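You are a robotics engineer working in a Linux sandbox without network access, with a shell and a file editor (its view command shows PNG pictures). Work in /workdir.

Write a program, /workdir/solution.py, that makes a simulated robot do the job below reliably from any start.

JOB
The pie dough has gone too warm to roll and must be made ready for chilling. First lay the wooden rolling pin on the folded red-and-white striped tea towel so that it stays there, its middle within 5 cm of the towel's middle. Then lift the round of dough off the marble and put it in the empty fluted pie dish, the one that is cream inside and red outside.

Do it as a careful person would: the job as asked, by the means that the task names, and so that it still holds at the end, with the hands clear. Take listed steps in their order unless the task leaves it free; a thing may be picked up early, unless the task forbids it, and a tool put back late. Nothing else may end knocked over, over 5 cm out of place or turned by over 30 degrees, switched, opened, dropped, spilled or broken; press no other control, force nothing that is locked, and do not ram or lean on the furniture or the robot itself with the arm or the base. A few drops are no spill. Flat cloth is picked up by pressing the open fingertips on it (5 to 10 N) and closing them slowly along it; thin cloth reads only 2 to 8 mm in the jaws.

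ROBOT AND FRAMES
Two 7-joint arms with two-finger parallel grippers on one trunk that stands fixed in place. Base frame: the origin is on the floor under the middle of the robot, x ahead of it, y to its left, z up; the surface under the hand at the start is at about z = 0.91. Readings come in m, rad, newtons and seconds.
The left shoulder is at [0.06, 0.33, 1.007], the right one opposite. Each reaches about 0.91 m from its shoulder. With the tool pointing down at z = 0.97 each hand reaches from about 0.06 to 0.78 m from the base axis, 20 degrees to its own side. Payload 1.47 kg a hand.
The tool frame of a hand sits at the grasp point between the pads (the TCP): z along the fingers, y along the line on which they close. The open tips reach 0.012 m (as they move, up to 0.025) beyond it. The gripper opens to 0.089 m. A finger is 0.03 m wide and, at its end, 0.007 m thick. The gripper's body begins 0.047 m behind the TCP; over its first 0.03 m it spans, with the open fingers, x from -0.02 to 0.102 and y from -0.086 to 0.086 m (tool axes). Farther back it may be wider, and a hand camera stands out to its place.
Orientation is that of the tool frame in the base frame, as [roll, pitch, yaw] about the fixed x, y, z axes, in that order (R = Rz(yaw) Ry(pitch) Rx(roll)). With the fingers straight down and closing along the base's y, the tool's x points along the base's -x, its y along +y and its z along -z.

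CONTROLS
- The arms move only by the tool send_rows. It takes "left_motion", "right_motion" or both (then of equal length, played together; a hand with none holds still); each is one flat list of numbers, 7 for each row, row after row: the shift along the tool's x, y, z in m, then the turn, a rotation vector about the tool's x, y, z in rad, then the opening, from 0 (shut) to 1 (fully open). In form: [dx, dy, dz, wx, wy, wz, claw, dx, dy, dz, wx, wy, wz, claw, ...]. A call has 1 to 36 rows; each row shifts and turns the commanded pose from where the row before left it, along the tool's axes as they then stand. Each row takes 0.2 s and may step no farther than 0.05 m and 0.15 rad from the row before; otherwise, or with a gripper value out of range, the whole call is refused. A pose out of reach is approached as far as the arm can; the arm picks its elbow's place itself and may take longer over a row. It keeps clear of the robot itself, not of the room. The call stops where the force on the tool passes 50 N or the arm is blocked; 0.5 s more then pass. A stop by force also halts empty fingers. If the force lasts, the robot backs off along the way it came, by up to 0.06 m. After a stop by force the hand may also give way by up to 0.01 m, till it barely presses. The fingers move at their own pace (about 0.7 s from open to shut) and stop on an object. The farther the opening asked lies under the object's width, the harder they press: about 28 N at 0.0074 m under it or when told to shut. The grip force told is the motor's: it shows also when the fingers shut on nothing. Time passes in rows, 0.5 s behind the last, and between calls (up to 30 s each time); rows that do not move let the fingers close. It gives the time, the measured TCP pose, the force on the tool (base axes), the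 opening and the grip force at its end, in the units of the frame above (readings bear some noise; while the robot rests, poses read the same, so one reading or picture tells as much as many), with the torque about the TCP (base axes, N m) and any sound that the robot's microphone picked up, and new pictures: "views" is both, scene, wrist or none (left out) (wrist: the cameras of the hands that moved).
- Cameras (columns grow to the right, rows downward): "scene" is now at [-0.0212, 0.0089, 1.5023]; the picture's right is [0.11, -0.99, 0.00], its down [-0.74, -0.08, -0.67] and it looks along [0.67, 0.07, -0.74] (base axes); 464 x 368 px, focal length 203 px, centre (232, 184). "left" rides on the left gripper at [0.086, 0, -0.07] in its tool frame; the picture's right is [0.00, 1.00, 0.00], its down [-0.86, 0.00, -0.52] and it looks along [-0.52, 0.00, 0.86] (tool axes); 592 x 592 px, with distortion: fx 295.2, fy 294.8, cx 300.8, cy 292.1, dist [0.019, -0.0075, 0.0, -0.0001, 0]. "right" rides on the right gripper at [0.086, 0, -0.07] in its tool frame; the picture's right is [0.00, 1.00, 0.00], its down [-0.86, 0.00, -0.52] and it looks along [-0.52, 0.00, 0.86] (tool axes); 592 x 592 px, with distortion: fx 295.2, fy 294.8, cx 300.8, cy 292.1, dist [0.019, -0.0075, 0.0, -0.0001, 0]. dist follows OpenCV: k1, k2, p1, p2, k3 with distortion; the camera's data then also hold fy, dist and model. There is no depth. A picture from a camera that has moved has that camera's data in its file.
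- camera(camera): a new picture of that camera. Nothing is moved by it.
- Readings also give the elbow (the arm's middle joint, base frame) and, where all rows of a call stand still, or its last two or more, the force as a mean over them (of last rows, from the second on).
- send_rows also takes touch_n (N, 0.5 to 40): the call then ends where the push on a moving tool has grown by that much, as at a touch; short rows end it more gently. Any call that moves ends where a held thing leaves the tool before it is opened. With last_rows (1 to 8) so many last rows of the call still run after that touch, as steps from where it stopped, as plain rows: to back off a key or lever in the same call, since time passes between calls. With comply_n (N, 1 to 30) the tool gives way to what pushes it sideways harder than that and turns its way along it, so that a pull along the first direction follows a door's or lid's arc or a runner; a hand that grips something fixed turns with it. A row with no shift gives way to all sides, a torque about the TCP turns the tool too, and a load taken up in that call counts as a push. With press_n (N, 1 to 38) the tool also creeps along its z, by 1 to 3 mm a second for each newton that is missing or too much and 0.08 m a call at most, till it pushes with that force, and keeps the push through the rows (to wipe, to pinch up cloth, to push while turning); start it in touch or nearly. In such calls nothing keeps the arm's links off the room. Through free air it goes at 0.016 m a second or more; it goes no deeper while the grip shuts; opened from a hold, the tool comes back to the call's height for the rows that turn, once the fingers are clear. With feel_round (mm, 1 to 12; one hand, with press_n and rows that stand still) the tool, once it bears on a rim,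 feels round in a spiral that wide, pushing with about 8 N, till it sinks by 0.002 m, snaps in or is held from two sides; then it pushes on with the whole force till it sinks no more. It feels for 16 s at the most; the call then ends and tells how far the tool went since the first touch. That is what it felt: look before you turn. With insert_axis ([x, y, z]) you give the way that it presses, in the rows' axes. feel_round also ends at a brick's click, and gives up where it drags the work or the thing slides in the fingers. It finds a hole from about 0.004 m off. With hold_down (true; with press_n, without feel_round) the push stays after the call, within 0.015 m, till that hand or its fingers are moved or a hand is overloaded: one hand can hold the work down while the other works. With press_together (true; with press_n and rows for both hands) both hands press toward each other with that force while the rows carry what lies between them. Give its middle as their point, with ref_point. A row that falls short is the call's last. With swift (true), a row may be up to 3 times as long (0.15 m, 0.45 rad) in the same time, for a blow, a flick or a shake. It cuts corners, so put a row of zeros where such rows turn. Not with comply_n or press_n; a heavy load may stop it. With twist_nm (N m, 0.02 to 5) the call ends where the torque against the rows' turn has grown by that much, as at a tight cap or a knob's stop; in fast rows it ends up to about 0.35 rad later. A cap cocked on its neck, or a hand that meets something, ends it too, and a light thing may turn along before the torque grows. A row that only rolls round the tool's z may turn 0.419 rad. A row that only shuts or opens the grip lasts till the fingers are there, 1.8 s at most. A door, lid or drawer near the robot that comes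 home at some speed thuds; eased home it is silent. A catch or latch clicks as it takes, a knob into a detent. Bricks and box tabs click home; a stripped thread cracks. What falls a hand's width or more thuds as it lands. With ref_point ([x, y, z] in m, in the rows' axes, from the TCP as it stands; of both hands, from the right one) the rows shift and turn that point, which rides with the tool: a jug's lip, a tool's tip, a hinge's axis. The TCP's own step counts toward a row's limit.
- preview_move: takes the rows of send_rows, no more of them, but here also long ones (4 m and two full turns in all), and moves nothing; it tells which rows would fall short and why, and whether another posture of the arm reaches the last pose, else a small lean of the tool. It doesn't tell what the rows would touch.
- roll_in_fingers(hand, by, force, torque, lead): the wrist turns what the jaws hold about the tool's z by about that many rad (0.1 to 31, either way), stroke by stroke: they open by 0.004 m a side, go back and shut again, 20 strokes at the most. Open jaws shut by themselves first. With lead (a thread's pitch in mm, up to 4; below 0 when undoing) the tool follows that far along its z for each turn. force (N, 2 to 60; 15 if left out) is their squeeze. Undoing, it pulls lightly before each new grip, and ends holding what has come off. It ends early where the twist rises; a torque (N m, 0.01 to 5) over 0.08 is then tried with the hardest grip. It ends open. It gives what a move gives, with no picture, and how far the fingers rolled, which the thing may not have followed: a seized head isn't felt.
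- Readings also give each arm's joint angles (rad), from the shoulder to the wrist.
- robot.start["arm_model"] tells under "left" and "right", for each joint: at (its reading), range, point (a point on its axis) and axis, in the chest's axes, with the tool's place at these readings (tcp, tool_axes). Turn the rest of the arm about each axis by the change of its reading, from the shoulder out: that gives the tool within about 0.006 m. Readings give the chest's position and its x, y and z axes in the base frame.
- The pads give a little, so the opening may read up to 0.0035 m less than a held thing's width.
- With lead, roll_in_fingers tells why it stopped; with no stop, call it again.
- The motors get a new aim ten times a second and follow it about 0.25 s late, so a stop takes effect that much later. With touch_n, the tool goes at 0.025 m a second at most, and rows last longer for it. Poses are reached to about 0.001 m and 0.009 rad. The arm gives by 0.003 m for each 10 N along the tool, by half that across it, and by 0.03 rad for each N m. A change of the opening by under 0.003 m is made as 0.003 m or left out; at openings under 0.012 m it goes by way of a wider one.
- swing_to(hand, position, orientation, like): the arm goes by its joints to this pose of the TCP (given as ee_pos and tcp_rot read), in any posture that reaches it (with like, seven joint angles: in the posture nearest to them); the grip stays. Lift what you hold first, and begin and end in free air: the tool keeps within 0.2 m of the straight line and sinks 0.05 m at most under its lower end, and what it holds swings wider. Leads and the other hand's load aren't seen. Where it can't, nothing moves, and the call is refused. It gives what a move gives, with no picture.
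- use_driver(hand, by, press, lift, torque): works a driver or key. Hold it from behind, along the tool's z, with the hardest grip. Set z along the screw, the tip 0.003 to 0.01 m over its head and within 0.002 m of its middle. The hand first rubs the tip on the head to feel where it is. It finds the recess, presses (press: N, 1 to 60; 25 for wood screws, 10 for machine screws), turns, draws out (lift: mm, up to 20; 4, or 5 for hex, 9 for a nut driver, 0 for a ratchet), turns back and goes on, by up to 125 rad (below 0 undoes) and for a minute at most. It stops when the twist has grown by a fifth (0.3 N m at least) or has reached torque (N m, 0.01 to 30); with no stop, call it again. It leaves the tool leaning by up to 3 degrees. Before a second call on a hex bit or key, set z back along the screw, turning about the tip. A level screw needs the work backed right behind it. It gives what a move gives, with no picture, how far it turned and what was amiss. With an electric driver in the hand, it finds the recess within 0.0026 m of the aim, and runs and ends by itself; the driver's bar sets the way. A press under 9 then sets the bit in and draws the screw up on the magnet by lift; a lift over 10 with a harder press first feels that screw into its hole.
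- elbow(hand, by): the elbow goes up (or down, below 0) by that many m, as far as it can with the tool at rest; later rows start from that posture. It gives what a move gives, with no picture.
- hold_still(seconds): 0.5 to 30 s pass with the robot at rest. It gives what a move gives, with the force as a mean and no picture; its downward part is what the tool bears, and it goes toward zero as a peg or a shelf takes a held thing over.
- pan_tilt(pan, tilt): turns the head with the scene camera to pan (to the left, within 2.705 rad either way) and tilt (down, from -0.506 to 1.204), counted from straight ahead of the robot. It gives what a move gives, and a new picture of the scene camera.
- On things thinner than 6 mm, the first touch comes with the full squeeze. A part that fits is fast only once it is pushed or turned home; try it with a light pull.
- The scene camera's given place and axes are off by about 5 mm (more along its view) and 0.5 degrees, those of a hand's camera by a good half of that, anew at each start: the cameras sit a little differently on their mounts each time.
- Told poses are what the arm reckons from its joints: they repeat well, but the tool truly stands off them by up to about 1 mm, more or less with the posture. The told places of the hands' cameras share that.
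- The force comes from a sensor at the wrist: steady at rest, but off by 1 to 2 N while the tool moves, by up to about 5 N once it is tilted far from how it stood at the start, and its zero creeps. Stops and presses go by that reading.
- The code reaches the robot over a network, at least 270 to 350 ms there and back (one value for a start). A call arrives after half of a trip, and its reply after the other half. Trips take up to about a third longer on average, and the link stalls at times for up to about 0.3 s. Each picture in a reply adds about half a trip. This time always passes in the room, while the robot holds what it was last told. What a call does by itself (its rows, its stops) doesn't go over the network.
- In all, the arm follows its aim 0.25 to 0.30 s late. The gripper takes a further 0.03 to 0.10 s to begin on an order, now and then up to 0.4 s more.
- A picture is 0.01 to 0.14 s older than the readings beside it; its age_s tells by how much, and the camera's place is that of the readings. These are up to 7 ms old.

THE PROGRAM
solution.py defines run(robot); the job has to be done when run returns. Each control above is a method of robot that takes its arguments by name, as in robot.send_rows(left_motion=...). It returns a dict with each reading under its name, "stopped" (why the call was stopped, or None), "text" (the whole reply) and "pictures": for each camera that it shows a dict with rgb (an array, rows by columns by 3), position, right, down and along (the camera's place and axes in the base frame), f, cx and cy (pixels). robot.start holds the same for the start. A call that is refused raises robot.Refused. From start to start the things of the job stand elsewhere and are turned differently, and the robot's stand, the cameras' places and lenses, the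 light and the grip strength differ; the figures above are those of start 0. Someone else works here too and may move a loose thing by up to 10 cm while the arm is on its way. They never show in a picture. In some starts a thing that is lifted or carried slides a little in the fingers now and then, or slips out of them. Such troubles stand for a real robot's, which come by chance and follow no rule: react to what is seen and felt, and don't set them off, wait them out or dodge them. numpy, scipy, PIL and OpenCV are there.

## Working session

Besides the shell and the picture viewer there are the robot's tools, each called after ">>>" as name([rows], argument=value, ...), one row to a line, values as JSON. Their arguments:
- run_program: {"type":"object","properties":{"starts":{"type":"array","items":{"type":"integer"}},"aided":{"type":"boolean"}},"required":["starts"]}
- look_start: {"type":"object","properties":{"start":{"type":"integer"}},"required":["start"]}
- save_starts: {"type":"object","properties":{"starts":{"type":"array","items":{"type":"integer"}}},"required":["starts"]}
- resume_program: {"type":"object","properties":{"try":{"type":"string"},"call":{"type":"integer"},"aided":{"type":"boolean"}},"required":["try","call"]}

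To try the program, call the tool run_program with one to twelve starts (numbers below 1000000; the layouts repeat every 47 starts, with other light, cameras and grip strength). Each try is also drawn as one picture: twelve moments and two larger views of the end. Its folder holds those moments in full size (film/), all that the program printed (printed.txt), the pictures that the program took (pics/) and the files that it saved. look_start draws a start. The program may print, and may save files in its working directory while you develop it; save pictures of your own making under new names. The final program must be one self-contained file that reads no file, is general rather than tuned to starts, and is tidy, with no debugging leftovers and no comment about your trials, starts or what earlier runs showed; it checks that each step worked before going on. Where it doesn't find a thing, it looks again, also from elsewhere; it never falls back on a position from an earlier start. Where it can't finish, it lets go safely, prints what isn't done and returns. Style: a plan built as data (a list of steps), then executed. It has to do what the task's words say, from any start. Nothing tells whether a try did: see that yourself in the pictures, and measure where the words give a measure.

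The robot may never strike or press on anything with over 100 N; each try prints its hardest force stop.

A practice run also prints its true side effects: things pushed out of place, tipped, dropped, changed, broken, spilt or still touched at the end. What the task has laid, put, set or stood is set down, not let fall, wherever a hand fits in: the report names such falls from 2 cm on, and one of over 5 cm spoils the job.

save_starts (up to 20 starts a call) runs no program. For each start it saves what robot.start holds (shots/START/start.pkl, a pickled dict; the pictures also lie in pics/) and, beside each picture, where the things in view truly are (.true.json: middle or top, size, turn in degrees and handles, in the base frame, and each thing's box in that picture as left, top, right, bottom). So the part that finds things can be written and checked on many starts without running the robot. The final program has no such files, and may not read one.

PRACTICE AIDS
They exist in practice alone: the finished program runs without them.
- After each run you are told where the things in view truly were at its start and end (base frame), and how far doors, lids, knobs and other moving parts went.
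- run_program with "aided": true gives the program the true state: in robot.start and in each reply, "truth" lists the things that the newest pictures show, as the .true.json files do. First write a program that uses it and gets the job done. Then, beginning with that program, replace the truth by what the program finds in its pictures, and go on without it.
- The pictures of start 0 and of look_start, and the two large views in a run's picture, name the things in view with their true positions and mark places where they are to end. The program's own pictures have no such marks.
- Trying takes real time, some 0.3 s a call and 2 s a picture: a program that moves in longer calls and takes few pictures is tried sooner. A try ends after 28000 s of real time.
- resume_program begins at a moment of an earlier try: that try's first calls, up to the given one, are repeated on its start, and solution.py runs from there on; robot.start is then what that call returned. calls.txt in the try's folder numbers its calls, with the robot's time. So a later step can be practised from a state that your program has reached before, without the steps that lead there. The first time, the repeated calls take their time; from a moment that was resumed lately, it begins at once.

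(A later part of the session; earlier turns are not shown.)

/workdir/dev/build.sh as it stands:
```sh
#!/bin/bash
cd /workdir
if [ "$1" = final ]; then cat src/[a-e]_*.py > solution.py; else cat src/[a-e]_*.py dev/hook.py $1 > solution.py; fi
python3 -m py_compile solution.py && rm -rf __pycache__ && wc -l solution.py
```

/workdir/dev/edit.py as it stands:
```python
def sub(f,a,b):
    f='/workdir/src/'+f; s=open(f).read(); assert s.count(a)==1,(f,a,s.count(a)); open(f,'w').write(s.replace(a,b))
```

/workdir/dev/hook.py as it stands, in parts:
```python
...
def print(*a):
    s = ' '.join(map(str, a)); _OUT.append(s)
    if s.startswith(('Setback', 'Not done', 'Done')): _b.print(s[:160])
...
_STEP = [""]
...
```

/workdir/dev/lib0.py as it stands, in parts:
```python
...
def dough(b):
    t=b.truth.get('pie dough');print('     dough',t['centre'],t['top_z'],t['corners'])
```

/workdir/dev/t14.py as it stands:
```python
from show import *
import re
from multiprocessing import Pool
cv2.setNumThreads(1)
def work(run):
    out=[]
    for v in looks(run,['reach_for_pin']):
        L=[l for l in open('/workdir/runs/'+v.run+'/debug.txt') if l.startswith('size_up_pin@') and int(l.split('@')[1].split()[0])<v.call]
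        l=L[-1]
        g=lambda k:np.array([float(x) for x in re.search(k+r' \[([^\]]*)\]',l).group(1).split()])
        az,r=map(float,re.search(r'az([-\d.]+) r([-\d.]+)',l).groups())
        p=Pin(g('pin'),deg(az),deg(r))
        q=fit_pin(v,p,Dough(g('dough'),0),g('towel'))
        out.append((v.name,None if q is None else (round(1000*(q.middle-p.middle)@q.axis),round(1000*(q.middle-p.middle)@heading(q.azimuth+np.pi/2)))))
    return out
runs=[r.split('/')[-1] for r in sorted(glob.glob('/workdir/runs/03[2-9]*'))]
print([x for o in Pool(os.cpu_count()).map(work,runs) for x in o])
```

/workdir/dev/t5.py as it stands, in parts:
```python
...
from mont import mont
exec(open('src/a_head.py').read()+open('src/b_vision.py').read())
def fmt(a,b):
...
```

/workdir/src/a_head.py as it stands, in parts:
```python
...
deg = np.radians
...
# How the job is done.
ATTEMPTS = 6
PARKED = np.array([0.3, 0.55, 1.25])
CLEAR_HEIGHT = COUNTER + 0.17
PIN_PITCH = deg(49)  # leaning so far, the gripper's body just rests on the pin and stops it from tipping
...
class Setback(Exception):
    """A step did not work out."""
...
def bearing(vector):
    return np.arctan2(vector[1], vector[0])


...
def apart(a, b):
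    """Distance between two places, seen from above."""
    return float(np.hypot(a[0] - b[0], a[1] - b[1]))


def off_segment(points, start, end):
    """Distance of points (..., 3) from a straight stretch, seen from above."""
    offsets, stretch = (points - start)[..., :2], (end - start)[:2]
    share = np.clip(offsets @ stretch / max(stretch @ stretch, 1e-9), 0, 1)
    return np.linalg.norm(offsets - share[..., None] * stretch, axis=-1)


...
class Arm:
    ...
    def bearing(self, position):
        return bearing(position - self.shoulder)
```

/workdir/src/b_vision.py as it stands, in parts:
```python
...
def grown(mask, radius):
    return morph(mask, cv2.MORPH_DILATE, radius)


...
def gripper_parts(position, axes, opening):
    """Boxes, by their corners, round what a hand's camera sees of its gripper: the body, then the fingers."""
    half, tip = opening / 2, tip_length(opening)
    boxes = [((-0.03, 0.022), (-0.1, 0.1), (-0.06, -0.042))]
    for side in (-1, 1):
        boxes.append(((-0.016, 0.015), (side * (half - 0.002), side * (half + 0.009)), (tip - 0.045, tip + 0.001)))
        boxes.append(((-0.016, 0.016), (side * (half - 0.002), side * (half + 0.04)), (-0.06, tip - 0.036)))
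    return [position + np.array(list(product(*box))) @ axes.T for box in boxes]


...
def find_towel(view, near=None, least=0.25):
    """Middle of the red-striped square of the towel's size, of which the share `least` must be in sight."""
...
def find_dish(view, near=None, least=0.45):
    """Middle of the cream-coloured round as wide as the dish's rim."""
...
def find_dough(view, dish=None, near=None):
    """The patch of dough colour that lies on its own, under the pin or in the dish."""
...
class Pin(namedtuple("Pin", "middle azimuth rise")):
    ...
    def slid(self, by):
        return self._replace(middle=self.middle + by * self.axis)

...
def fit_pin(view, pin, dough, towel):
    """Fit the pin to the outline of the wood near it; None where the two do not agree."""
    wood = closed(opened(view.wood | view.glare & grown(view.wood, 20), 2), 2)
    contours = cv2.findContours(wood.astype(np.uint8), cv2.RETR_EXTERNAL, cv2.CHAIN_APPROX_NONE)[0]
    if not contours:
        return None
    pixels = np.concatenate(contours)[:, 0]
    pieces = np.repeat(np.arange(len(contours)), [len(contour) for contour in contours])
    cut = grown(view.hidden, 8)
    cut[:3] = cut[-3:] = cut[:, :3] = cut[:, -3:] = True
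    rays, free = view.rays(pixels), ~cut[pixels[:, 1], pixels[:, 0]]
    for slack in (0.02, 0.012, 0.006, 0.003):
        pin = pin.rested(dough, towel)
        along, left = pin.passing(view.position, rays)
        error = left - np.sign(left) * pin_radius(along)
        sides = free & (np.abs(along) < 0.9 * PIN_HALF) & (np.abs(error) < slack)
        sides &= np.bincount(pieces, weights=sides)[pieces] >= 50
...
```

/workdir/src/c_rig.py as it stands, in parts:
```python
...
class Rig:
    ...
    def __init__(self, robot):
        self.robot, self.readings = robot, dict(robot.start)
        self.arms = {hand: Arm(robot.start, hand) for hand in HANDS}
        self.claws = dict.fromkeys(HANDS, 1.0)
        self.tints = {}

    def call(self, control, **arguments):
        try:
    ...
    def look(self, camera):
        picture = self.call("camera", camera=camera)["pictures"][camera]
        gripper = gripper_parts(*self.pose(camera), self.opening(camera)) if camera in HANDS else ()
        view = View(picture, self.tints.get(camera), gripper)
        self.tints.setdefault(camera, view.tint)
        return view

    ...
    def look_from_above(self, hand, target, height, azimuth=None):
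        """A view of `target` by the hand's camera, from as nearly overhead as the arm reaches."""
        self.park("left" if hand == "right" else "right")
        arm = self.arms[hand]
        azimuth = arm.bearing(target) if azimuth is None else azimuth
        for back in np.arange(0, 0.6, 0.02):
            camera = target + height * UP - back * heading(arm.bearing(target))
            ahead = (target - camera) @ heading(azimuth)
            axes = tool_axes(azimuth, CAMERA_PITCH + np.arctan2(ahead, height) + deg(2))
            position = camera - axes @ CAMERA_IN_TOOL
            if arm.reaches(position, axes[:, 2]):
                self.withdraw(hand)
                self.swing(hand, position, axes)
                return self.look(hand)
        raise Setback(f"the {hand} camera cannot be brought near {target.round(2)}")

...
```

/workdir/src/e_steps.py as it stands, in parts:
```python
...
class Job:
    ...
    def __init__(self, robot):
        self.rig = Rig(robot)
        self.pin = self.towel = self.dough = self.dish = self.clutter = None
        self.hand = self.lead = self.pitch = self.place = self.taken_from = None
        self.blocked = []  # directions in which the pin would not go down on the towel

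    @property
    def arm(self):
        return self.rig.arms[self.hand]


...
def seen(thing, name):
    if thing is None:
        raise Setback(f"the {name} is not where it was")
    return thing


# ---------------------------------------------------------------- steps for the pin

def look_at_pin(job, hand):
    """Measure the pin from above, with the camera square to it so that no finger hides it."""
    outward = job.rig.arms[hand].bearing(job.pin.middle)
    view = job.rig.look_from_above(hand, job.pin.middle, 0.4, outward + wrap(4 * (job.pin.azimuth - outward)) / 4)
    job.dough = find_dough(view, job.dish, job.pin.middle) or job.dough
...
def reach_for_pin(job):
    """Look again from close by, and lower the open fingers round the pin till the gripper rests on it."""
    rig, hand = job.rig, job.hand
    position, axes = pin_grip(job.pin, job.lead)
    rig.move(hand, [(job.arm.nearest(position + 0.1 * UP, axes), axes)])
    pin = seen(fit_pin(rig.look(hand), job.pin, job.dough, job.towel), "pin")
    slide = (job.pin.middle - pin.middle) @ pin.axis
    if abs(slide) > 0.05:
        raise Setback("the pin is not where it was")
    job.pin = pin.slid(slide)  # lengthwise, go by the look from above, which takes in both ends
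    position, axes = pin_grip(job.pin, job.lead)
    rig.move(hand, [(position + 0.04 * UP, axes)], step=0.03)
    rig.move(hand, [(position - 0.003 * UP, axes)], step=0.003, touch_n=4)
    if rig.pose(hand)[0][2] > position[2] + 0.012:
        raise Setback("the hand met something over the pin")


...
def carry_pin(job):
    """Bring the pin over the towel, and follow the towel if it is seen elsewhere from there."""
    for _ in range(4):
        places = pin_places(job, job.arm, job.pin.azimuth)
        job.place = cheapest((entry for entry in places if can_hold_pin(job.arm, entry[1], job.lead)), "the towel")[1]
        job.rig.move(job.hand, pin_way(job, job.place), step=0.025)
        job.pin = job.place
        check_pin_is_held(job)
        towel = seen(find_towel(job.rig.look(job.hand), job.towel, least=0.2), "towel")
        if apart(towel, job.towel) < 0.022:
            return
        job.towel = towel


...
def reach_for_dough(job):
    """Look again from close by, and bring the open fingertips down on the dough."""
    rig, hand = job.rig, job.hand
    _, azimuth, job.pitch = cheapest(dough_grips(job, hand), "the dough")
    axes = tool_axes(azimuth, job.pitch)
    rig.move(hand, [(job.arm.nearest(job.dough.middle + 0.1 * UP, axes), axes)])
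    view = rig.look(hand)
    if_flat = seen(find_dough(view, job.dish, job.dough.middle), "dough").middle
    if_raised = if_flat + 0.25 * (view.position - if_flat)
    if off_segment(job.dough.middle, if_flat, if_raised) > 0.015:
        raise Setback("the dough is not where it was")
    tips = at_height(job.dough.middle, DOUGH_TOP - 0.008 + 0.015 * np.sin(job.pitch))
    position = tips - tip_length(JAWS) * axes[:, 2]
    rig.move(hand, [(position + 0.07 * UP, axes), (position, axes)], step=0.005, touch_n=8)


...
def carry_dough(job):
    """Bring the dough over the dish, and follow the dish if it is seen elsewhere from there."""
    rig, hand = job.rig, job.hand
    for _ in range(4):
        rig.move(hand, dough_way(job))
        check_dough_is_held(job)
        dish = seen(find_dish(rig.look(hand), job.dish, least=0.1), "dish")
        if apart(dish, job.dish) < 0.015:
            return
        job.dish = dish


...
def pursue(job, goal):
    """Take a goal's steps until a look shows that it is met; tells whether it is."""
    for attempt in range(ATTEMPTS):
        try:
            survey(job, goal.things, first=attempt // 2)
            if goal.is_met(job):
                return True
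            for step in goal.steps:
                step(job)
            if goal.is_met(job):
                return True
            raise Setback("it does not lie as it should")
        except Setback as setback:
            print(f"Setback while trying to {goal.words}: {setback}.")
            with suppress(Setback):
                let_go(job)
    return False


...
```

```bash
cd /workdir/dev && python3 - <<'E'
from edit import sub
sub('b_vision.py','''    boxes = [((-0.03, 0.022), (-0.1, 0.1), (-0.06, -0.042))]''','''    boxes = [((-0.03, 0.022), (-0.1, 0.1), (-0.06, -0.037))]''')
sub('b_vision.py','''    cut = grown(view.hidden, 8)''','''    cut = grown(view.hidden, 12)''')
sub('c_rig.py','''        self.tints = {}
''','''        self.tints = {}
        self.vantage = VANTAGES[0]
''')
sub('c_rig.py','''        arm = self.arms[hand]
        azimuth = arm.bearing(target) if azimuth is None else azimuth
''','''        arm, (higher, turned) = self.arms[hand], self.vantage
        height, azimuth = height + higher, (arm.bearing(target) if azimuth is None else azimuth) + turned
''')
sub('a_head.py','''ATTEMPTS = 6
''','''ATTEMPTS = 6
VANTAGES = [(0.0, 0.0), (0.04, deg(15)), (0.08, deg(-15))]  # later attempts look from higher up, and turned
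''')
sub('e_steps.py','''        self.blocked = []  # directions in which the pin would not go down on the towel
''','''        self.blocked = []  # directions in which the pin would not go down on the towel
        self.missed = {}  # where a close look last failed to find a thing
''')
sub('e_steps.py','''        raise Setback(f"the {name} is not where it was")
    return thing
''','''        raise Setback(f"the {name} is not where it was")
    return thing


def miss(job, name, place):
    """A close look did not find a thing: a setback, unless it has now been measured at that place twice over."""
    earlier, job.missed[name] = job.missed.get(name), place
    if earlier is None or apart(earlier, place) > 0.015:
        raise Setback(f"the {name} is not where it was")
''')
sub('e_steps.py','''    pin = seen(fit_pin(rig.look(hand), job.pin, job.dough, job.towel), "pin")
    slide = (job.pin.middle - pin.middle) @ pin.axis
    if abs(slide) > 0.05:
        raise Setback("the pin is not where it was")
    job.pin = pin.slid(slide)  # lengthwise, go by the look from above, which takes in both ends
''','''    pin = fit_pin(rig.look(hand), job.pin, job.dough, job.towel)
    if pin is None or apart(pin.middle, job.pin.middle) > 0.05:
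        miss(job, "pin", job.pin.middle)
    else:
        job.pin = pin.slid((job.pin.middle - pin.middle) @ pin.axis)  # lengthwise, go by the look from above
''')
sub('e_steps.py','''        towel = seen(find_towel(job.rig.look(job.hand), job.towel, least=0.2), "towel")
        if apart(towel, job.towel) < 0.022:
            return
''','''        towel = find_towel(job.rig.look(job.hand), job.towel, least=0.2)
        if towel is None:
            miss(job, "towel", job.towel)
        if towel is None or apart(towel, job.towel) < 0.022:
            return
''')
sub('e_steps.py','''    if_flat = seen(find_dough(view, job.dish, job.dough.middle), "dough").middle
    if_raised = if_flat + 0.25 * (view.position - if_flat)
    if off_segment(job.dough.middle, if_flat, if_raised) > 0.015:
        raise Setback("the dough is not where it was")
''','''    dough = find_dough(view, job.dish, job.dough.middle)
    if dough is None or off_segment(job.dough.middle, dough.middle, (3 * dough.middle + view.position) / 4) > 0.015:
        miss(job, "dough", job.dough.middle)
''')
sub('e_steps.py','''    """Look again from close by, and bring the open fingertips down on the dough."""
''','''    """Look again from close by, and bring the open fingertips down on the dough.

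    Dough that is humped up, or lies on the dish's rim, is nearer along the line of sight than it seems.
    """
''')
sub('e_steps.py','''        dish = seen(find_dish(rig.look(hand), job.dish, least=0.1), "dish")
        if apart(dish, job.dish) < 0.015:
            return
''','''        dish = find_dish(rig.look(hand), job.dish, least=0.1)
        if dish is None:
            miss(job, "dish", job.dish)
        if dish is None or apart(dish, job.dish) < 0.015:
            return
''')
sub('e_steps.py','''    for attempt in range(ATTEMPTS):
        try:
''','''    for attempt in range(ATTEMPTS):
        job.rig.vantage = VANTAGES[attempt // 2]
        try:
''')
E
python3 t8.py '023*,030*,031*,shots' > /tmp/after2.txt; diff /tmp/after.txt /tmp/after2.txt; python3 t14.py
```

```text
2c2
< carry_pin towel        n 21 mean [-7. -2.] max [14. 12.] score 0.29..0.39 
---
> carry_pin towel        n 21 mean [-7. -2.] max [14. 12.] score 0.28..0.39 
6c6
< pin_is_laid pin        n 35 mean [1. 1.] max [6. 7.] score 0.77..0.84 
---
> pin_is_laid pin        n 35 mean [1. 1.] max [6. 7.] score 0.73..0.81 
9c9
< reach_for_pin az,rise  n 21 mean [0. 4.] max [0.9 4. ] score 0.00..0.00 
---
> reach_for_pin az,rise  n 21 mean [0. 4.] max [1.1 4. ] score 0.00..0.00 
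28c28
< size_up_dough dough    n 18 mean [-1.  0.] max [4. 4.] score 0.95..0.97 
---
> size_up_dough dough    n 18 mean [-1.  0.] max [4. 4.] score 0.94..0.96 
[('032_47@12', (7, -1)), ('032_48@12', (7, 6)), ('032_51@12', (3, 3)), ('032_58@12', (5, 1)), ('032_59@12', (7, 7)), ('032_61@12', (8, -2)), ('032_63@12', (7, -1)), ('032_64@12', (6, 1)), ('032_65@12', (8, 1)), ('032_66@13', (7, -1)), ('032_67@13', (8, -1)), ('032_71@12', (6, 7)), ('033_26@14', (6, -2)), ('033_27@12', (0, 0)), ('033_52@12', (3, -1)), ('033_67@13', (9, -1)), ('034_49@12', (14, 2)), ('034_49@24', (13, 2)), ('034_50@12', (2, 4)), ('034_50@24', (4, 4)), ('034_54@12', (7, 4)), ('034_54@24', (9, 4)), ('034_55@12', (5, 1)), ('034_55@24', (9, 2)), ('034_57@12', (7, -1)), ('034_57@24', (4, -2)), ('034_60@12', (9, 3)), ('034_60@24', (7, 6)), ('034_60@46', (10, 0)), ('034_62@12', (9, 7)), ('034_62@24', (15, 4)), ('034_69@12', (1, -1)), ('034_69@24', (2, 1)), ('035_100@12', (12, 8)), ('035_100@24', (12, 7)), ('035_100@36', (11, 7)), ('035_100@48', (11, 7)), ('035_101@12', (6, -2)), ('035_102@12', (14, 2)), ('035_104@12', (14, 1)), ('035_105@12', (4, -1)), ('035_106@12', (20, 0)), ('035_94@12', (7, -4)), ('035_95@12', (11, 9)), ('035_96@12', (8, 4)), ('035_97@12', (7, 3)), ('035_98@12', (5, 1)), ('035_99@12', (9, 7))]
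```

```bash
cd /workdir && cat > dev/x8.py <<'E'

# fault injection: other vantage points from the first attempt on; in some starts the close looks see nothing
_V = list(VANTAGES); _BLIND = [False]
def _blind(f, steps):
    def g(*a, **k):
        return None if _BLIND[0] and _STEP[0] in steps else f(*a, **k)
    return g
fit_pin = _blind(fit_pin, ["reach_for_pin"]); find_towel = _blind(find_towel, ["carry_pin"])
find_dough = _blind(find_dough, ["reach_for_dough"]); find_dish = _blind(find_dish, ["carry_dough"])
_run2 = run
def run(robot):
    g = np.random.default_rng(int(abs(robot.start["left_ee_pos"][0]) * 1e4) + int(robot.start["pictures"]["scene"]["rgb"].sum() % 1000))
    k = 1 + int(g.random() * 2); _BLIND[0] = g.random() < 0.35
    VANTAGES[:] = [_V[k], _V[3 - k], _V[0]]
    _b.print("INJECT vantage", k, "blind", _BLIND[0])
    _run2(robot)
E
dev/build.sh dev/x8.py
```

```text
1138 solution.py
```

>>> run_program(starts=[100,107,108,109,110,111,112,113,114,115,116,117])

```text
start 100: the program ran to its end; ended at 121 s after 60 calls; force stops 0; side effects: none; picture: runs/036_start100/film.png
truly, at the start (base frame, m): rolling pin middle [0.614, -0.131, 0.942], turned -92.0 degrees; folded tea towel middle [0.872, -0.036, 0.918], turned 145.0 degrees; pie dough middle [0.612, -0.079, 0.918]; pie dish middle [0.525, 0.298, 0.932], turned -163.0 degrees
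truly, at the end (base frame, m): rolling pin middle [0.876, -0.031, 0.947], turned -126.0 degrees; folded tea towel middle [0.872, -0.036, 0.918], turned 145.0 degrees; pie dough middle [0.525, 0.298, 0.929]; pie dish middle [0.525, 0.298, 0.932], turned -163.0 degrees; front left hob knob middle [0.488, -0.628, 0.924], turned to 0.0 degrees (shut 0.0, open 180.0); pastry strip middle [0.436, 0.696, 0.916]; pastry strip middle [0.483, 0.696, 0.916]; back left hob knob middle [0.488, -0.718, 0.924], turned to 0.0 degrees (shut 0.0, open 180.0); pastry strip middle [0.527, 0.699, 0.916]; oven mode dial middle [0.324, -0.562, 0.817], turned to 0.0 degrees (shut 0.0, open 270.0)
truly, parts that move: front left hob knob turns from 0 (shut) to 180 (open) degrees: 0 at the start, 0 to 0 on the way, 0 at the end; back left hob knob turns from 0 (shut) to 180 (open) degrees: 0 at the start, 0 to 0 on the way, 0 at the end; oven mode dial turns from 0 (shut) to 270 (open) degrees: 0 at the start, 0 to 0 on the way, 0 at the end; baking unit top drawer slides from 0 (shut) to 420 (open) mm: 0 at the start, 0 to 0 on the way, 0 at the end
INJECT vantage 2 blind False
Setback while trying to make sure that the pin has stayed on the towel: swing_to was refused: it found no way there; nothing moved.
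Setback while trying to make sure that the pin has stayed on the towel: swing_to was refused: it found no way there; nothing moved.
Done.

start 107: the program ran to its end; ended at 107 s after 49 calls; force stops 0; side effects: none; picture: runs/036_start107/film.png
truly, at the start (base frame, m): rolling pin middle [0.614, -0.131, 0.942], turned -91.0 degrees; folded tea towel middle [0.832, -0.025, 0.918], turned -27.0 degrees; pie dough middle [0.612, -0.079, 0.918]; pie dish middle [0.497, 0.328, 0.932], turned 171.0 degrees; front left hob knob middle [0.488, -0.628, 0.924], turned to 0.0 degrees (shut 0.0, open 180.0); back left hob knob middle [0.488, -0.718, 0.924], turned to 0.0 degrees (shut 0.0, open 180.0); back right hob knob middle [0.488, -0.808, 0.924], turned to 0.0 degrees (shut 0.0, open 180.0); oven mode dial middle [0.324, -0.562, 0.817], turned to 0.0 degrees (shut 0.0, open 270.0); front right hob knob middle [0.488, -0.898, 0.924], turned to 0.0 degrees (shut 0.0, open 180.0); hob grate middle [0.724, -0.584, 0.931], turned -90.0 degrees
truly, at the end (base frame, m): rolling pin middle [0.828, -0.023, 0.947], turned -121.0 degrees; folded tea towel middle [0.832, -0.025, 0.918], turned -27.0 degrees; pie dough middle [0.496, 0.327, 0.93]; pie dish middle [0.497, 0.328, 0.932], turned 171.0 degrees; front left hob knob middle [0.488, -0.628, 0.924], turned to 0.0 degrees (shut 0.0, open 180.0); pastry strip middle [0.436, 0.696, 0.916]; pastry strip middle [0.483, 0.696, 0.916]; back left hob knob middle [0.488, -0.718, 0.924], turned to 0.0 degrees (shut 0.0, open 180.0); pastry strip middle [0.527, 0.699, 0.916]; oven mode dial middle [0.324, -0.562, 0.817], turned to 0.0 degrees (shut 0.0, open 270.0)
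truly, parts that move: front left hob knob turns from 0 (shut) to 180 (open) degrees: 0 at the start, 0 to 0 on the way, 0 at the end; back left hob knob turns from 0 (shut) to 180 (open) degrees: 0 at the start, 0 to 0 on the way, 0 at the end; back right hob knob turns from 0 (shut) to 180 (open) degrees: 0 at the start, 0 to 0 on the way, 0 at the end; oven mode dial turns from 0 (shut) to 270 (open) degrees: 0 at the start, 0 to 0 on the way, 0 at the end; front right hob knob turns from 0 (shut) to 180 (open) degrees: 0 at the start, 0 to 0 on the way, 0 at the end; baking unit top drawer slides from 0 (shut) to 420 (open) mm: 0 at the start, 0 to 0 on the way, 0 at the end
INJECT vantage 1 blind False
Done.

start 108: the program ran to its end; ended at 315 s after 153 calls; force stops 0; side effects: none; picture: runs/036_start108/film.png
truly, at the start (base frame, m): rolling pin middle [0.614, -0.131, 0.942], turned -92.0 degrees; folded tea towel middle [0.885, 0.063, 0.918], turned 15.0 degrees; pie dough middle [0.612, -0.079, 0.918]; pie dish middle [0.53, 0.27, 0.932], turned -90.0 degrees
truly, at the end (base frame, m): rolling pin middle [0.885, 0.063, 0.947], turned -16.0 degrees; folded tea towel middle [0.886, 0.063, 0.918], turned 15.0 degrees; pie dough middle [0.516, 0.278, 0.933]; pie dish middle [0.53, 0.27, 0.932], turned -90.0 degrees; front left hob knob middle [0.488, -0.628, 0.924], turned to 0.0 degrees (shut 0.0, open 180.0); pastry strip middle [0.436, 0.696, 0.916]; pastry strip middle [0.483, 0.696, 0.916]; back left hob knob middle [0.488, -0.718, 0.924], turned to 0.0 degrees (shut 0.0, open 180.0); pastry strip middle [0.527, 0.699, 0.916]; oven mode dial middle [0.324, -0.562, 0.817], turned to 0.0 degrees (shut 0.0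, open 270.0)
truly, parts that move: front left hob knob turns from 0 (shut) to 180 (open) degrees: 0 at the start, 0 to 0 on the way, 0 at the end; back left hob knob turns from 0 (shut) to 180 (open) degrees: 0 at the start, 0 to 0 on the way, 0 at the end; oven mode dial turns from 0 (shut) to 270 (open) degrees: 0 at the start, 0 to 0 on the way, 0 at the end; baking unit top drawer slides from 0 (shut) to 420 (open) mm: 0 at the start, 0 to 0 on the way, 0 at the end; baking unit middle drawer slides from 0 (shut) to 420 (open) mm: 0 at the start, 0 to 0 on the way, 0 at the end
INJECT vantage 2 blind True
Setback while trying to lay the rolling pin on the tea towel: the pin is not where it was.
Setback while trying to lay the rolling pin on the tea towel: the towel is not where it was.
Setback while trying to put the dough in the pie dish: the dough is not where it was.
Setback while trying to put the dough in the pie dish: the dish is not where it was.
Setback while trying to put the dough in the pie dish: the dough is not where it was.
Setback while trying to make sure that the pin has stayed on the towel: swing_to was refused: it found no way there; nothing moved.
Setback while trying to make sure that the pin has stayed on the towel: swing_to was refused: it found no way there; nothing moved.
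Setback while trying to make sure that the pin has stayed on the towel: swing_to was refused: it found no way there; nothing moved.
Done.

start 109: the program ran to its end; ended at 273 s after 128 calls; force stops 0; side effects: none; picture: runs/036_start109/film.png
truly, at the start (base frame, m): rolling pin middle [0.564, -0.131, 0.942], turned -91.0 degrees; folded tea towel middle [0.819, -0.076, 0.918], turned 90.0 degrees; pie dough middle [0.562, -0.079, 0.918]; pie dish middle [0.485, 0.299, 0.932], turned -87.0 degrees
truly, at the end (base frame, m): rolling pin middle [0.82, -0.072, 0.947], turned -61.0 degrees; folded tea towel middle [0.819, -0.076, 0.918], turned 89.0 degrees; pie dough middle [0.489, 0.308, 0.934]; pie dish middle [0.485, 0.299, 0.932], turned -87.0 degrees; front left hob knob middle [0.438, -0.628, 0.924], turned to 0.0 degrees (shut 0.0, open 180.0); pastry strip middle [0.386, 0.696, 0.916]; pastry strip middle [0.433, 0.696, 0.916]; back left hob knob middle [0.438, -0.718, 0.924], turned to 0.0 degrees (shut 0.0, open 180.0); pastry strip middle [0.477, 0.699, 0.916]; pastry strip middle [0.526, 0.696, 0.916]; oven mode dial middle [0.274, -0.562, 0.817], turned to 0.0 degrees (shut 0.0, open 270.0); back right hob knob middle [0.438, -0.808, 0.924], turned to 0.0 degrees (shut 0.0, open 180.0); baking sheet middle [0.55, 0.698, 0.919], turned 0.0 degrees
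truly, parts that move: front left hob knob turns from 0 (shut) to 180 (open) degrees: 0 at the start, 0 to 0 on the way, 0 at the end; back left hob knob turns from 0 (shut) to 180 (open) degrees: 0 at the start, 0 to 0 on the way, 0 at the end; oven mode dial turns from 0 (shut) to 270 (open) degrees: 0 at the start, 0 to 0 on the way, 0 at the end; back right hob knob turns from 0 (shut) to 180 (open) degrees: 0 at the start, 0 to 0 on the way, 0 at the end; baking unit top drawer slides from 0 (shut) to 420 (open) mm: 0 at the start, 0 to 0 on the way, 0 at the end
INJECT vantage 2 blind True
Setback while trying to lay the rolling pin on the tea towel: the pin is not where it was.
Setback while trying to lay the rolling pin on the tea towel: the towel is not where it was.
Setback while trying to put the dough in the pie dish: the dough is not where it was.
Setback while trying to put the dough in the pie dish: the dish is not where it was.
Setback while trying to make sure that the pin has stayed on the towel: swing_to was refused: it found no way there; nothing moved.
Setback while trying to make sure that the pin has stayed on the towel: swing_to was refused: it found no way there; nothing moved.
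Done.

start 110: the program ran to its end; ended at 103 s after 49 calls; force stops 0; side effects: none; picture: runs/036_start110/film.png
truly, at the start (base frame, m): rolling pin middle [0.664, -0.131, 0.942], turned -92.0 degrees; folded tea towel middle [0.836, 0.021, 0.918], turned -10.0 degrees; pie dough middle [0.662, -0.079, 0.918]; pie dish middle [0.564, 0.377, 0.932], turned 178.0 degrees; front left hob knob middle [0.538, -0.628, 0.924], turned to 0.0 degrees (shut 0.0, open 180.0); back left hob knob middle [0.538, -0.718, 0.924], turned to 0.0 degrees (shut 0.0, open 180.0); oven mode dial middle [0.374, -0.562, 0.817], turned to 0.0 degrees (shut 0.0, open 270.0); back right hob knob middle [0.538, -0.808, 0.924], turned to 0.0 degrees (shut 0.0, open 180.0); front right hob knob middle [0.538, -0.898, 0.924], turned to 0.0 degrees (shut 0.0, open 180.0)
truly, at the end (base frame, m): rolling pin middle [0.833, 0.019, 0.947], turned -66.0 degrees; folded tea towel middle [0.837, 0.02, 0.918], turned -10.0 degrees; pie dough middle [0.565, 0.375, 0.93]; pie dish middle [0.564, 0.377, 0.932], turned 178.0 degrees; pastry strip middle [0.486, 0.696, 0.916]; front left hob knob middle [0.538, -0.628, 0.924], turned to 0.0 degrees (shut 0.0, open 180.0); pastry strip middle [0.533, 0.696, 0.916]; back left hob knob middle [0.538, -0.718, 0.924], turned to 0.0 degrees (shut 0.0, open 180.0); oven mode dial middle [0.374, -0.562, 0.817], turned to 0.0 degrees (shut 0.0, open 270.0)
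truly, parts that move: front left hob knob turns from 0 (shut) to 180 (open) degrees: 0 at the start, 0 to 0 on the way, 0 at the end; back left hob knob turns from 0 (shut) to 180 (open) degrees: 0 at the start, 0 to 0 on the way, 0 at the end; oven mode dial turns from 0 (shut) to 270 (open) degrees: 0 at the start, 0 to 0 on the way, 0 at the end; back right hob knob turns from 0 (shut) to 180 (open) degrees: 0 at the start, 0 to 0 on the way, 0 at the end; front right hob knob turns from 0 (shut) to 180 (open) degrees: 0 at the start, 0 to 0 on the way, 0 at the end; baking unit top drawer slides from 0 (shut) to 420 (open) mm: 0 at the start, 0 to 0 on the way, 0 at the end
INJECT vantage 2 blind False
Done.

start 111: the program ran to its end; ended at 320 s after 150 calls; force stops 0; side effects: none; picture: runs/036_start111/film.png
truly, at the start (base frame, m): rolling pin middle [0.614, -0.181, 0.942], turned -91.0 degrees; folded tea towel middle [0.867, -0.025, 0.918], turned 122.0 degrees; pie dough middle [0.612, -0.129, 0.918]; pie dish middle [0.493, 0.282, 0.932], turned -78.0 degrees
truly, at the end (base frame, m): rolling pin middle [0.863, -0.018, 0.947], turned -47.0 degrees; folded tea towel middle [0.868, -0.025, 0.918], turned 122.0 degrees; pie dough middle [0.497, 0.281, 0.936]; pie dish middle [0.493, 0.282, 0.932], turned -78.0 degrees; pastry strip middle [0.436, 0.646, 0.916]; pastry strip middle [0.483, 0.646, 0.916]; front left hob knob middle [0.488, -0.678, 0.924], turned to 0.0 degrees (shut 0.0, open 180.0); pastry strip middle [0.527, 0.649, 0.916]; back left hob knob middle [0.488, -0.768, 0.924], turned to 0.0 degrees (shut 0.0, open 180.0); oven mode dial middle [0.324, -0.612, 0.817], turned to 0.0 degrees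 (shut 0.0, open 270.0); pastry strip middle [0.576, 0.646, 0.916]
truly, parts that move: front left hob knob turns from 0 (shut) to 180 (open) degrees: 0 at the start, 0 to 0 on the way, 0 at the end; oven mode dial turns from 0 (shut) to 270 (open) degrees: 0 at the start, 0 to 0 on the way, 0 at the end; back left hob knob turns from 0 (shut) to 180 (open) degrees: 0 at the start, 0 to 0 on the way, 0 at the end; baking unit top drawer slides from 0 (shut) to 420 (open) mm: 0 at the start, 0 to 0 on the way, 0 at the end; baking unit middle drawer slides from 0 (shut) to 420 (open) mm: 0 at the start, 0 to 0 on the way, 0 at the end
INJECT vantage 2 blind True
Setback while trying to lay the rolling pin on the tea towel: the pin is not where it was.
Setback while trying to lay the rolling pin on the tea towel: the towel is not where it was.
Setback while trying to lay the rolling pin on the tea towel: swing_to was refused: it found no way there; nothing moved.
Setback while trying to put the dough in the pie dish: the dough is not where it was.
Setback while trying to put the dough in the pie dish: the dish is not where it was.
Setback while trying to put the dough in the pie dish: the dough is not where it was.
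Setback while trying to make sure that the pin has stayed on the towel: swing_to was refused: it found no way there; nothing moved.
Setback while trying to make sure that the pin has stayed on the towel: swing_to was refused: it found no way there; nothing moved.
Done.

start 112: the program ran to its end; ended at 128 s after 60 calls; force stops 0; side effects: none; picture: runs/036_start112/film.png
truly, at the start (base frame, m): rolling pin middle [0.614, -0.131, 0.942], turned -91.0 degrees; folded tea towel middle [0.886, -0.284, 0.918], turned -71.0 degrees; pie dough middle [0.612, -0.079, 0.918]; pie dish middle [0.512, 0.3, 0.932], turned 19.0 degrees
truly, at the end (base frame, m): rolling pin middle [0.877, -0.279, 0.947], turned -171.0 degrees; folded tea towel middle [0.887, -0.284, 0.918], turned -71.0 degrees; pie dough middle [0.509, 0.301, 0.93]; pie dish middle [0.512, 0.3, 0.932], turned 19.0 degrees; front left hob knob middle [0.488, -0.628, 0.924], turned to 0.0 degrees (shut 0.0, open 180.0); pastry strip middle [0.436, 0.696, 0.916]; pastry strip middle [0.483, 0.696, 0.916]; back left hob knob middle [0.488, -0.718, 0.924], turned to 0.0 degrees (shut 0.0, open 180.0); pastry strip middle [0.527, 0.699, 0.916]; oven mode dial middle [0.324, -0.562, 0.817], turned to 0.0 degrees (shut 0.0, open 270.0)
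truly, parts that move: front left hob knob turns from 0 (shut) to 180 (open) degrees: 0 at the start, 0 to 0 on the way, 0 at the end; oven mode dial turns from 0 (shut) to 270 (open) degrees: 0 at the start, 0 to 0 on the way, 0 at the end; back left hob knob turns from 0 (shut) to 180 (open) degrees: 0 at the start, 0 to 0 on the way, 0 at the end; baking unit top drawer slides from 0 (shut) to 420 (open) mm: 0 at the start, 0 to 0 on the way, 0 at the end
INJECT vantage 1 blind False
Setback while trying to make sure that the pin has stayed on the towel: swing_to was refused: it found no way there; nothing moved.
Setback while trying to make sure that the pin has stayed on the towel: swing_to was refused: it found no way there; nothing moved.
Done.

start 113: the program ran to its end; ended at 128 s after 53 calls; force stops 0; side effects: none; picture: runs/036_start113/film.png
truly, at the start (base frame, m): rolling pin middle [0.514, -0.231, 0.942], turned -91.0 degrees; folded tea towel middle [0.75, -0.061, 0.918], turned 60.0 degrees; pie dough middle [0.512, -0.179, 0.918]; pie dish middle [0.43, 0.17, 0.932], turned -90.0 degrees
truly, at the end (base frame, m): rolling pin middle [0.745, -0.053, 0.947], turned -56.0 degrees; folded tea towel middle [0.75, -0.061, 0.918], turned 60.0 degrees; pie dough middle [0.429, 0.171, 0.929]; pie dish middle [0.43, 0.17, 0.932], turned -90.0 degrees; pastry strip middle [0.336, 0.596, 0.916]; pastry strip middle [0.383, 0.596, 0.916]; pastry strip middle [0.427, 0.599, 0.916]; pastry strip middle [0.476, 0.596, 0.916]; front left hob knob middle [0.388, -0.728, 0.924], turned to 0.0 degrees (shut 0.0, open 180.0); baking sheet middle [0.5, 0.598, 0.919], turned 0.0 degrees; pastry strip middle [0.524, 0.593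, 0.916]; back left hob knob middle [0.388, -0.818, 0.924], turned to 0.0 degrees (shut 0.0, open 180.0); pastry strip middle [0.576, 0.602, 0.916]
truly, parts that move: front left hob knob turns from 0 (shut) to 180 (open) degrees: 0 at the start, 0 to 0 on the way, 0 at the end; back left hob knob turns from 0 (shut) to 180 (open) degrees: 0 at the start, 0 to 0 on the way, 0 at the end; baking unit top drawer slides from 0 (shut) to 420 (open) mm: 0 at the start, 0 to 0 on the way, 0 at the end
INJECT vantage 2 blind False
Done.

start 114: the program ran to its end; ended at 86 s after 47 calls; force stops 0; side effects: none; picture: runs/036_start114/film.png
truly, at the start (base frame, m): rolling pin middle [0.614, -0.081, 0.942], turned -92.0 degrees; folded tea towel middle [0.848, 0.032, 0.918], turned -42.0 degrees; pie dough middle [0.612, -0.029, 0.918]; pie dish middle [0.504, 0.409, 0.932], turned -176.0 degrees
truly, at the end (base frame, m): rolling pin middle [0.851, 0.034, 0.947], turned -122.0 degrees; folded tea towel middle [0.848, 0.032, 0.918], turned -42.0 degrees; pie dough middle [0.612, -0.029, 0.918]; pie dish middle [0.504, 0.409, 0.932], turned -176.0 degrees; front left hob knob middle [0.488, -0.578, 0.924], turned to 0.0 degrees (shut 0.0, open 180.0); back left hob knob middle [0.488, -0.668, 0.924], turned to 0.0 degrees (shut 0.0, open 180.0); pastry strip middle [0.436, 0.746, 0.916]; pastry strip middle [0.483, 0.746, 0.916]; back right hob knob middle [0.488, -0.758, 0.924], turned to 0.0 degrees (shut 0.0, open 180.0); oven mode dial middle [0.324, -0.512, 0.817], turned to 0.0 degrees (shut 0.0, open 270.0); pastry strip middle [0.527, 0.749, 0.916]
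truly, parts that move: front left hob knob turns from 0 (shut) to 180 (open) degrees: 0 at the start, 0 to 0 on the way, 0 at the end; oven mode dial turns from 0 (shut) to 270 (open) degrees: 0 at the start, 0 to 0 on the way, 0 at the end; back left hob knob turns from 0 (shut) to 180 (open) degrees: 0 at the start, 0 to 0 on the way, 0 at the end; back right hob knob turns from 0 (shut) to 180 (open) degrees: 0 at the start, 0 to 0 on the way, 0 at the end; baking unit top drawer slides from 0 (shut) to 420 (open) mm: 0 at the start, 0 to 0 on the way, 0 at the end
INJECT vantage 2 blind False
Setback while trying to lay the rolling pin on the tea towel: swing_to was refused: it found no way there; nothing moved.
Setback while trying to lay the rolling pin on the tea towel: swing_to was refused: it found no way there; nothing moved.
Setback while trying to lay the rolling pin on the tea towel: swing_to was refused: it found no way there; nothing moved.
Setback while trying to lay the rolling pin on the tea towel: swing_to was refused: it found no way there; nothing moved.
Not done: lay the rolling pin on the tea towel; put the dough in the pie dish; make sure that the pin has stayed on the towel.

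start 115: the program ran to its end; ended at 115 s after 51 calls; force stops 0; side effects: none; picture: runs/036_start115/film.png
truly, at the start (base frame, m): rolling pin middle [0.614, -0.331, 0.942], turned -92.0 degrees; folded tea towel middle [0.908, -0.196, 0.918], turned -13.0 degrees; pie dough middle [0.612, -0.279, 0.918]; pie dish middle [0.475, 0.153, 0.932], turned -97.0 degrees
truly, at the end (base frame, m): rolling pin middle [0.908, -0.196, 0.947], turned -22.0 degrees; folded tea towel middle [0.908, -0.196, 0.918], turned -13.0 degrees; pie dough middle [0.48, 0.151, 0.93]; pie dish middle [0.475, 0.153, 0.932], turned -97.0 degrees; pastry strip middle [0.436, 0.496, 0.916]; pastry strip middle [0.483, 0.496, 0.916]; pastry strip middle [0.527, 0.499, 0.916]; pastry strip middle [0.576, 0.496, 0.916]
truly, parts that move: baking unit top drawer slides from 0 (shut) to 420 (open) mm: 0 at the start, 0 to 0 on the way, 0 at the end
INJECT vantage 2 blind False
Done.

start 116: the program ran to its end; ended at 104 s after 53 calls; force stops 0; side effects: none; picture: runs/036_start116/film.png
truly, at the start (base frame, m): rolling pin middle [0.564, -0.281, 0.942], turned -92.0 degrees; folded tea towel middle [0.892, -0.064, 0.918], turned 177.0 degrees; pie dough middle [0.562, -0.229, 0.918]; pie dish middle [0.443, 0.156, 0.932], turned -153.0 degrees
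truly, at the end (base frame, m): rolling pin middle [0.889, -0.059, 0.947], turned -31.0 degrees; folded tea towel middle [0.892, -0.064, 0.918], turned 177.0 degrees; pie dough middle [0.562, -0.23, 0.918]; pie dish middle [0.443, 0.156, 0.932], turned -153.0 degrees; pastry strip middle [0.386, 0.546, 0.916]; pastry strip middle [0.433, 0.546, 0.916]; pastry strip middle [0.477, 0.549, 0.916]; pastry strip middle [0.526, 0.546, 0.916]; baking sheet middle [0.55, 0.548, 0.919], turned 0.0 degrees; front left hob knob middle [0.438, -0.778, 0.924], turned to 0.0 degrees (shut 0.0, open 180.0); pastry strip middle [0.574, 0.543, 0.916]
truly, parts that move: front left hob knob turns from 0 (shut) to 180 (open) degrees: 0 at the start, 0 to 0 on the way, 0 at the end; baking unit top drawer slides from 0 (shut) to 420 (open) mm: 0 at the start, 0 to 0 on the way, 0 at the end
INJECT vantage 1 blind False
Setback while trying to lay the rolling pin on the tea towel: the towel is not where it was.
Setback while trying to lay the rolling pin on the tea towel: the towel is not where it was.
Setback while trying to lay the rolling pin on the tea towel: swing_to was refused: it found no way there; nothing moved.
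Setback while trying to lay the rolling pin on the tea towel: swing_to was refused: it found no way there; nothing moved.
Not done: lay the rolling pin on the tea towel; put the dough in the pie dish; make sure that the pin has stayed on the towel.

start 117: the program ran to its end; ended at 266 s after 129 calls; force stops 0; side effects: none; picture: runs/036_start117/film.png
truly, at the start (base frame, m): rolling pin middle [0.664, -0.131, 0.942], turned -92.0 degrees; folded tea towel middle [0.882, -0.086, 0.918], turned 96.0 degrees; pie dough middle [0.662, -0.079, 0.918]; pie dish middle [0.501, 0.287, 0.932], turned 94.0 degrees
truly, at the end (base frame, m): rolling pin middle [0.879, -0.082, 0.947], turned -127.0 degrees; folded tea towel middle [0.882, -0.086, 0.918], turned 96.0 degrees; pie dough middle [0.49, 0.28, 0.933]; pie dish middle [0.501, 0.287, 0.932], turned 94.0 degrees; pastry strip middle [0.486, 0.696, 0.916]; front left hob knob middle [0.538, -0.628, 0.924], turned to 0.0 degrees (shut 0.0, open 180.0); pastry strip middle [0.533, 0.696, 0.916]; back left hob knob middle [0.538, -0.718, 0.924], turned to 0.0 degrees (shut 0.0, open 180.0); oven mode dial middle [0.374, -0.562, 0.817], turned to 0.0 degrees (shut 0.0, open 270.0)
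truly, parts that move: front left hob knob turns from 0 (shut) to 180 (open) degrees: 0 at the start, 0 to 0 on the way, 0 at the end; back left hob knob turns from 0 (shut) to 180 (open) degrees: 0 at the start, 0 to 0 on the way, 0 at the end; oven mode dial turns from 0 (shut) to 270 (open) degrees: 0 at the start, 0 to 0 on the way, 0 at the end; baking unit top drawer slides from 0 (shut) to 420 (open) mm: 0 at the start, 0 to 0 on the way, 0 at the end; baking unit middle drawer slides from 0 (shut) to 420 (open) mm: 0 at the start, 0 to 0 on the way, 0 at the end
INJECT vantage 1 blind True
Setback while trying to lay the rolling pin on the tea towel: the pin is not where it was.
Setback while trying to lay the rolling pin on the tea towel: the towel is not where it was.
Setback while trying to put the dough in the pie dish: the dough is not where it was.
Setback while trying to put the dough in the pie dish: the dish is not where it was.
Setback while trying to make sure that the pin has stayed on the towel: swing_to was refused: it found no way there; nothing moved.
Setback while trying to make sure that the pin has stayed on the towel: swing_to was refused: it found no way there; nothing moved.
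Done.
```

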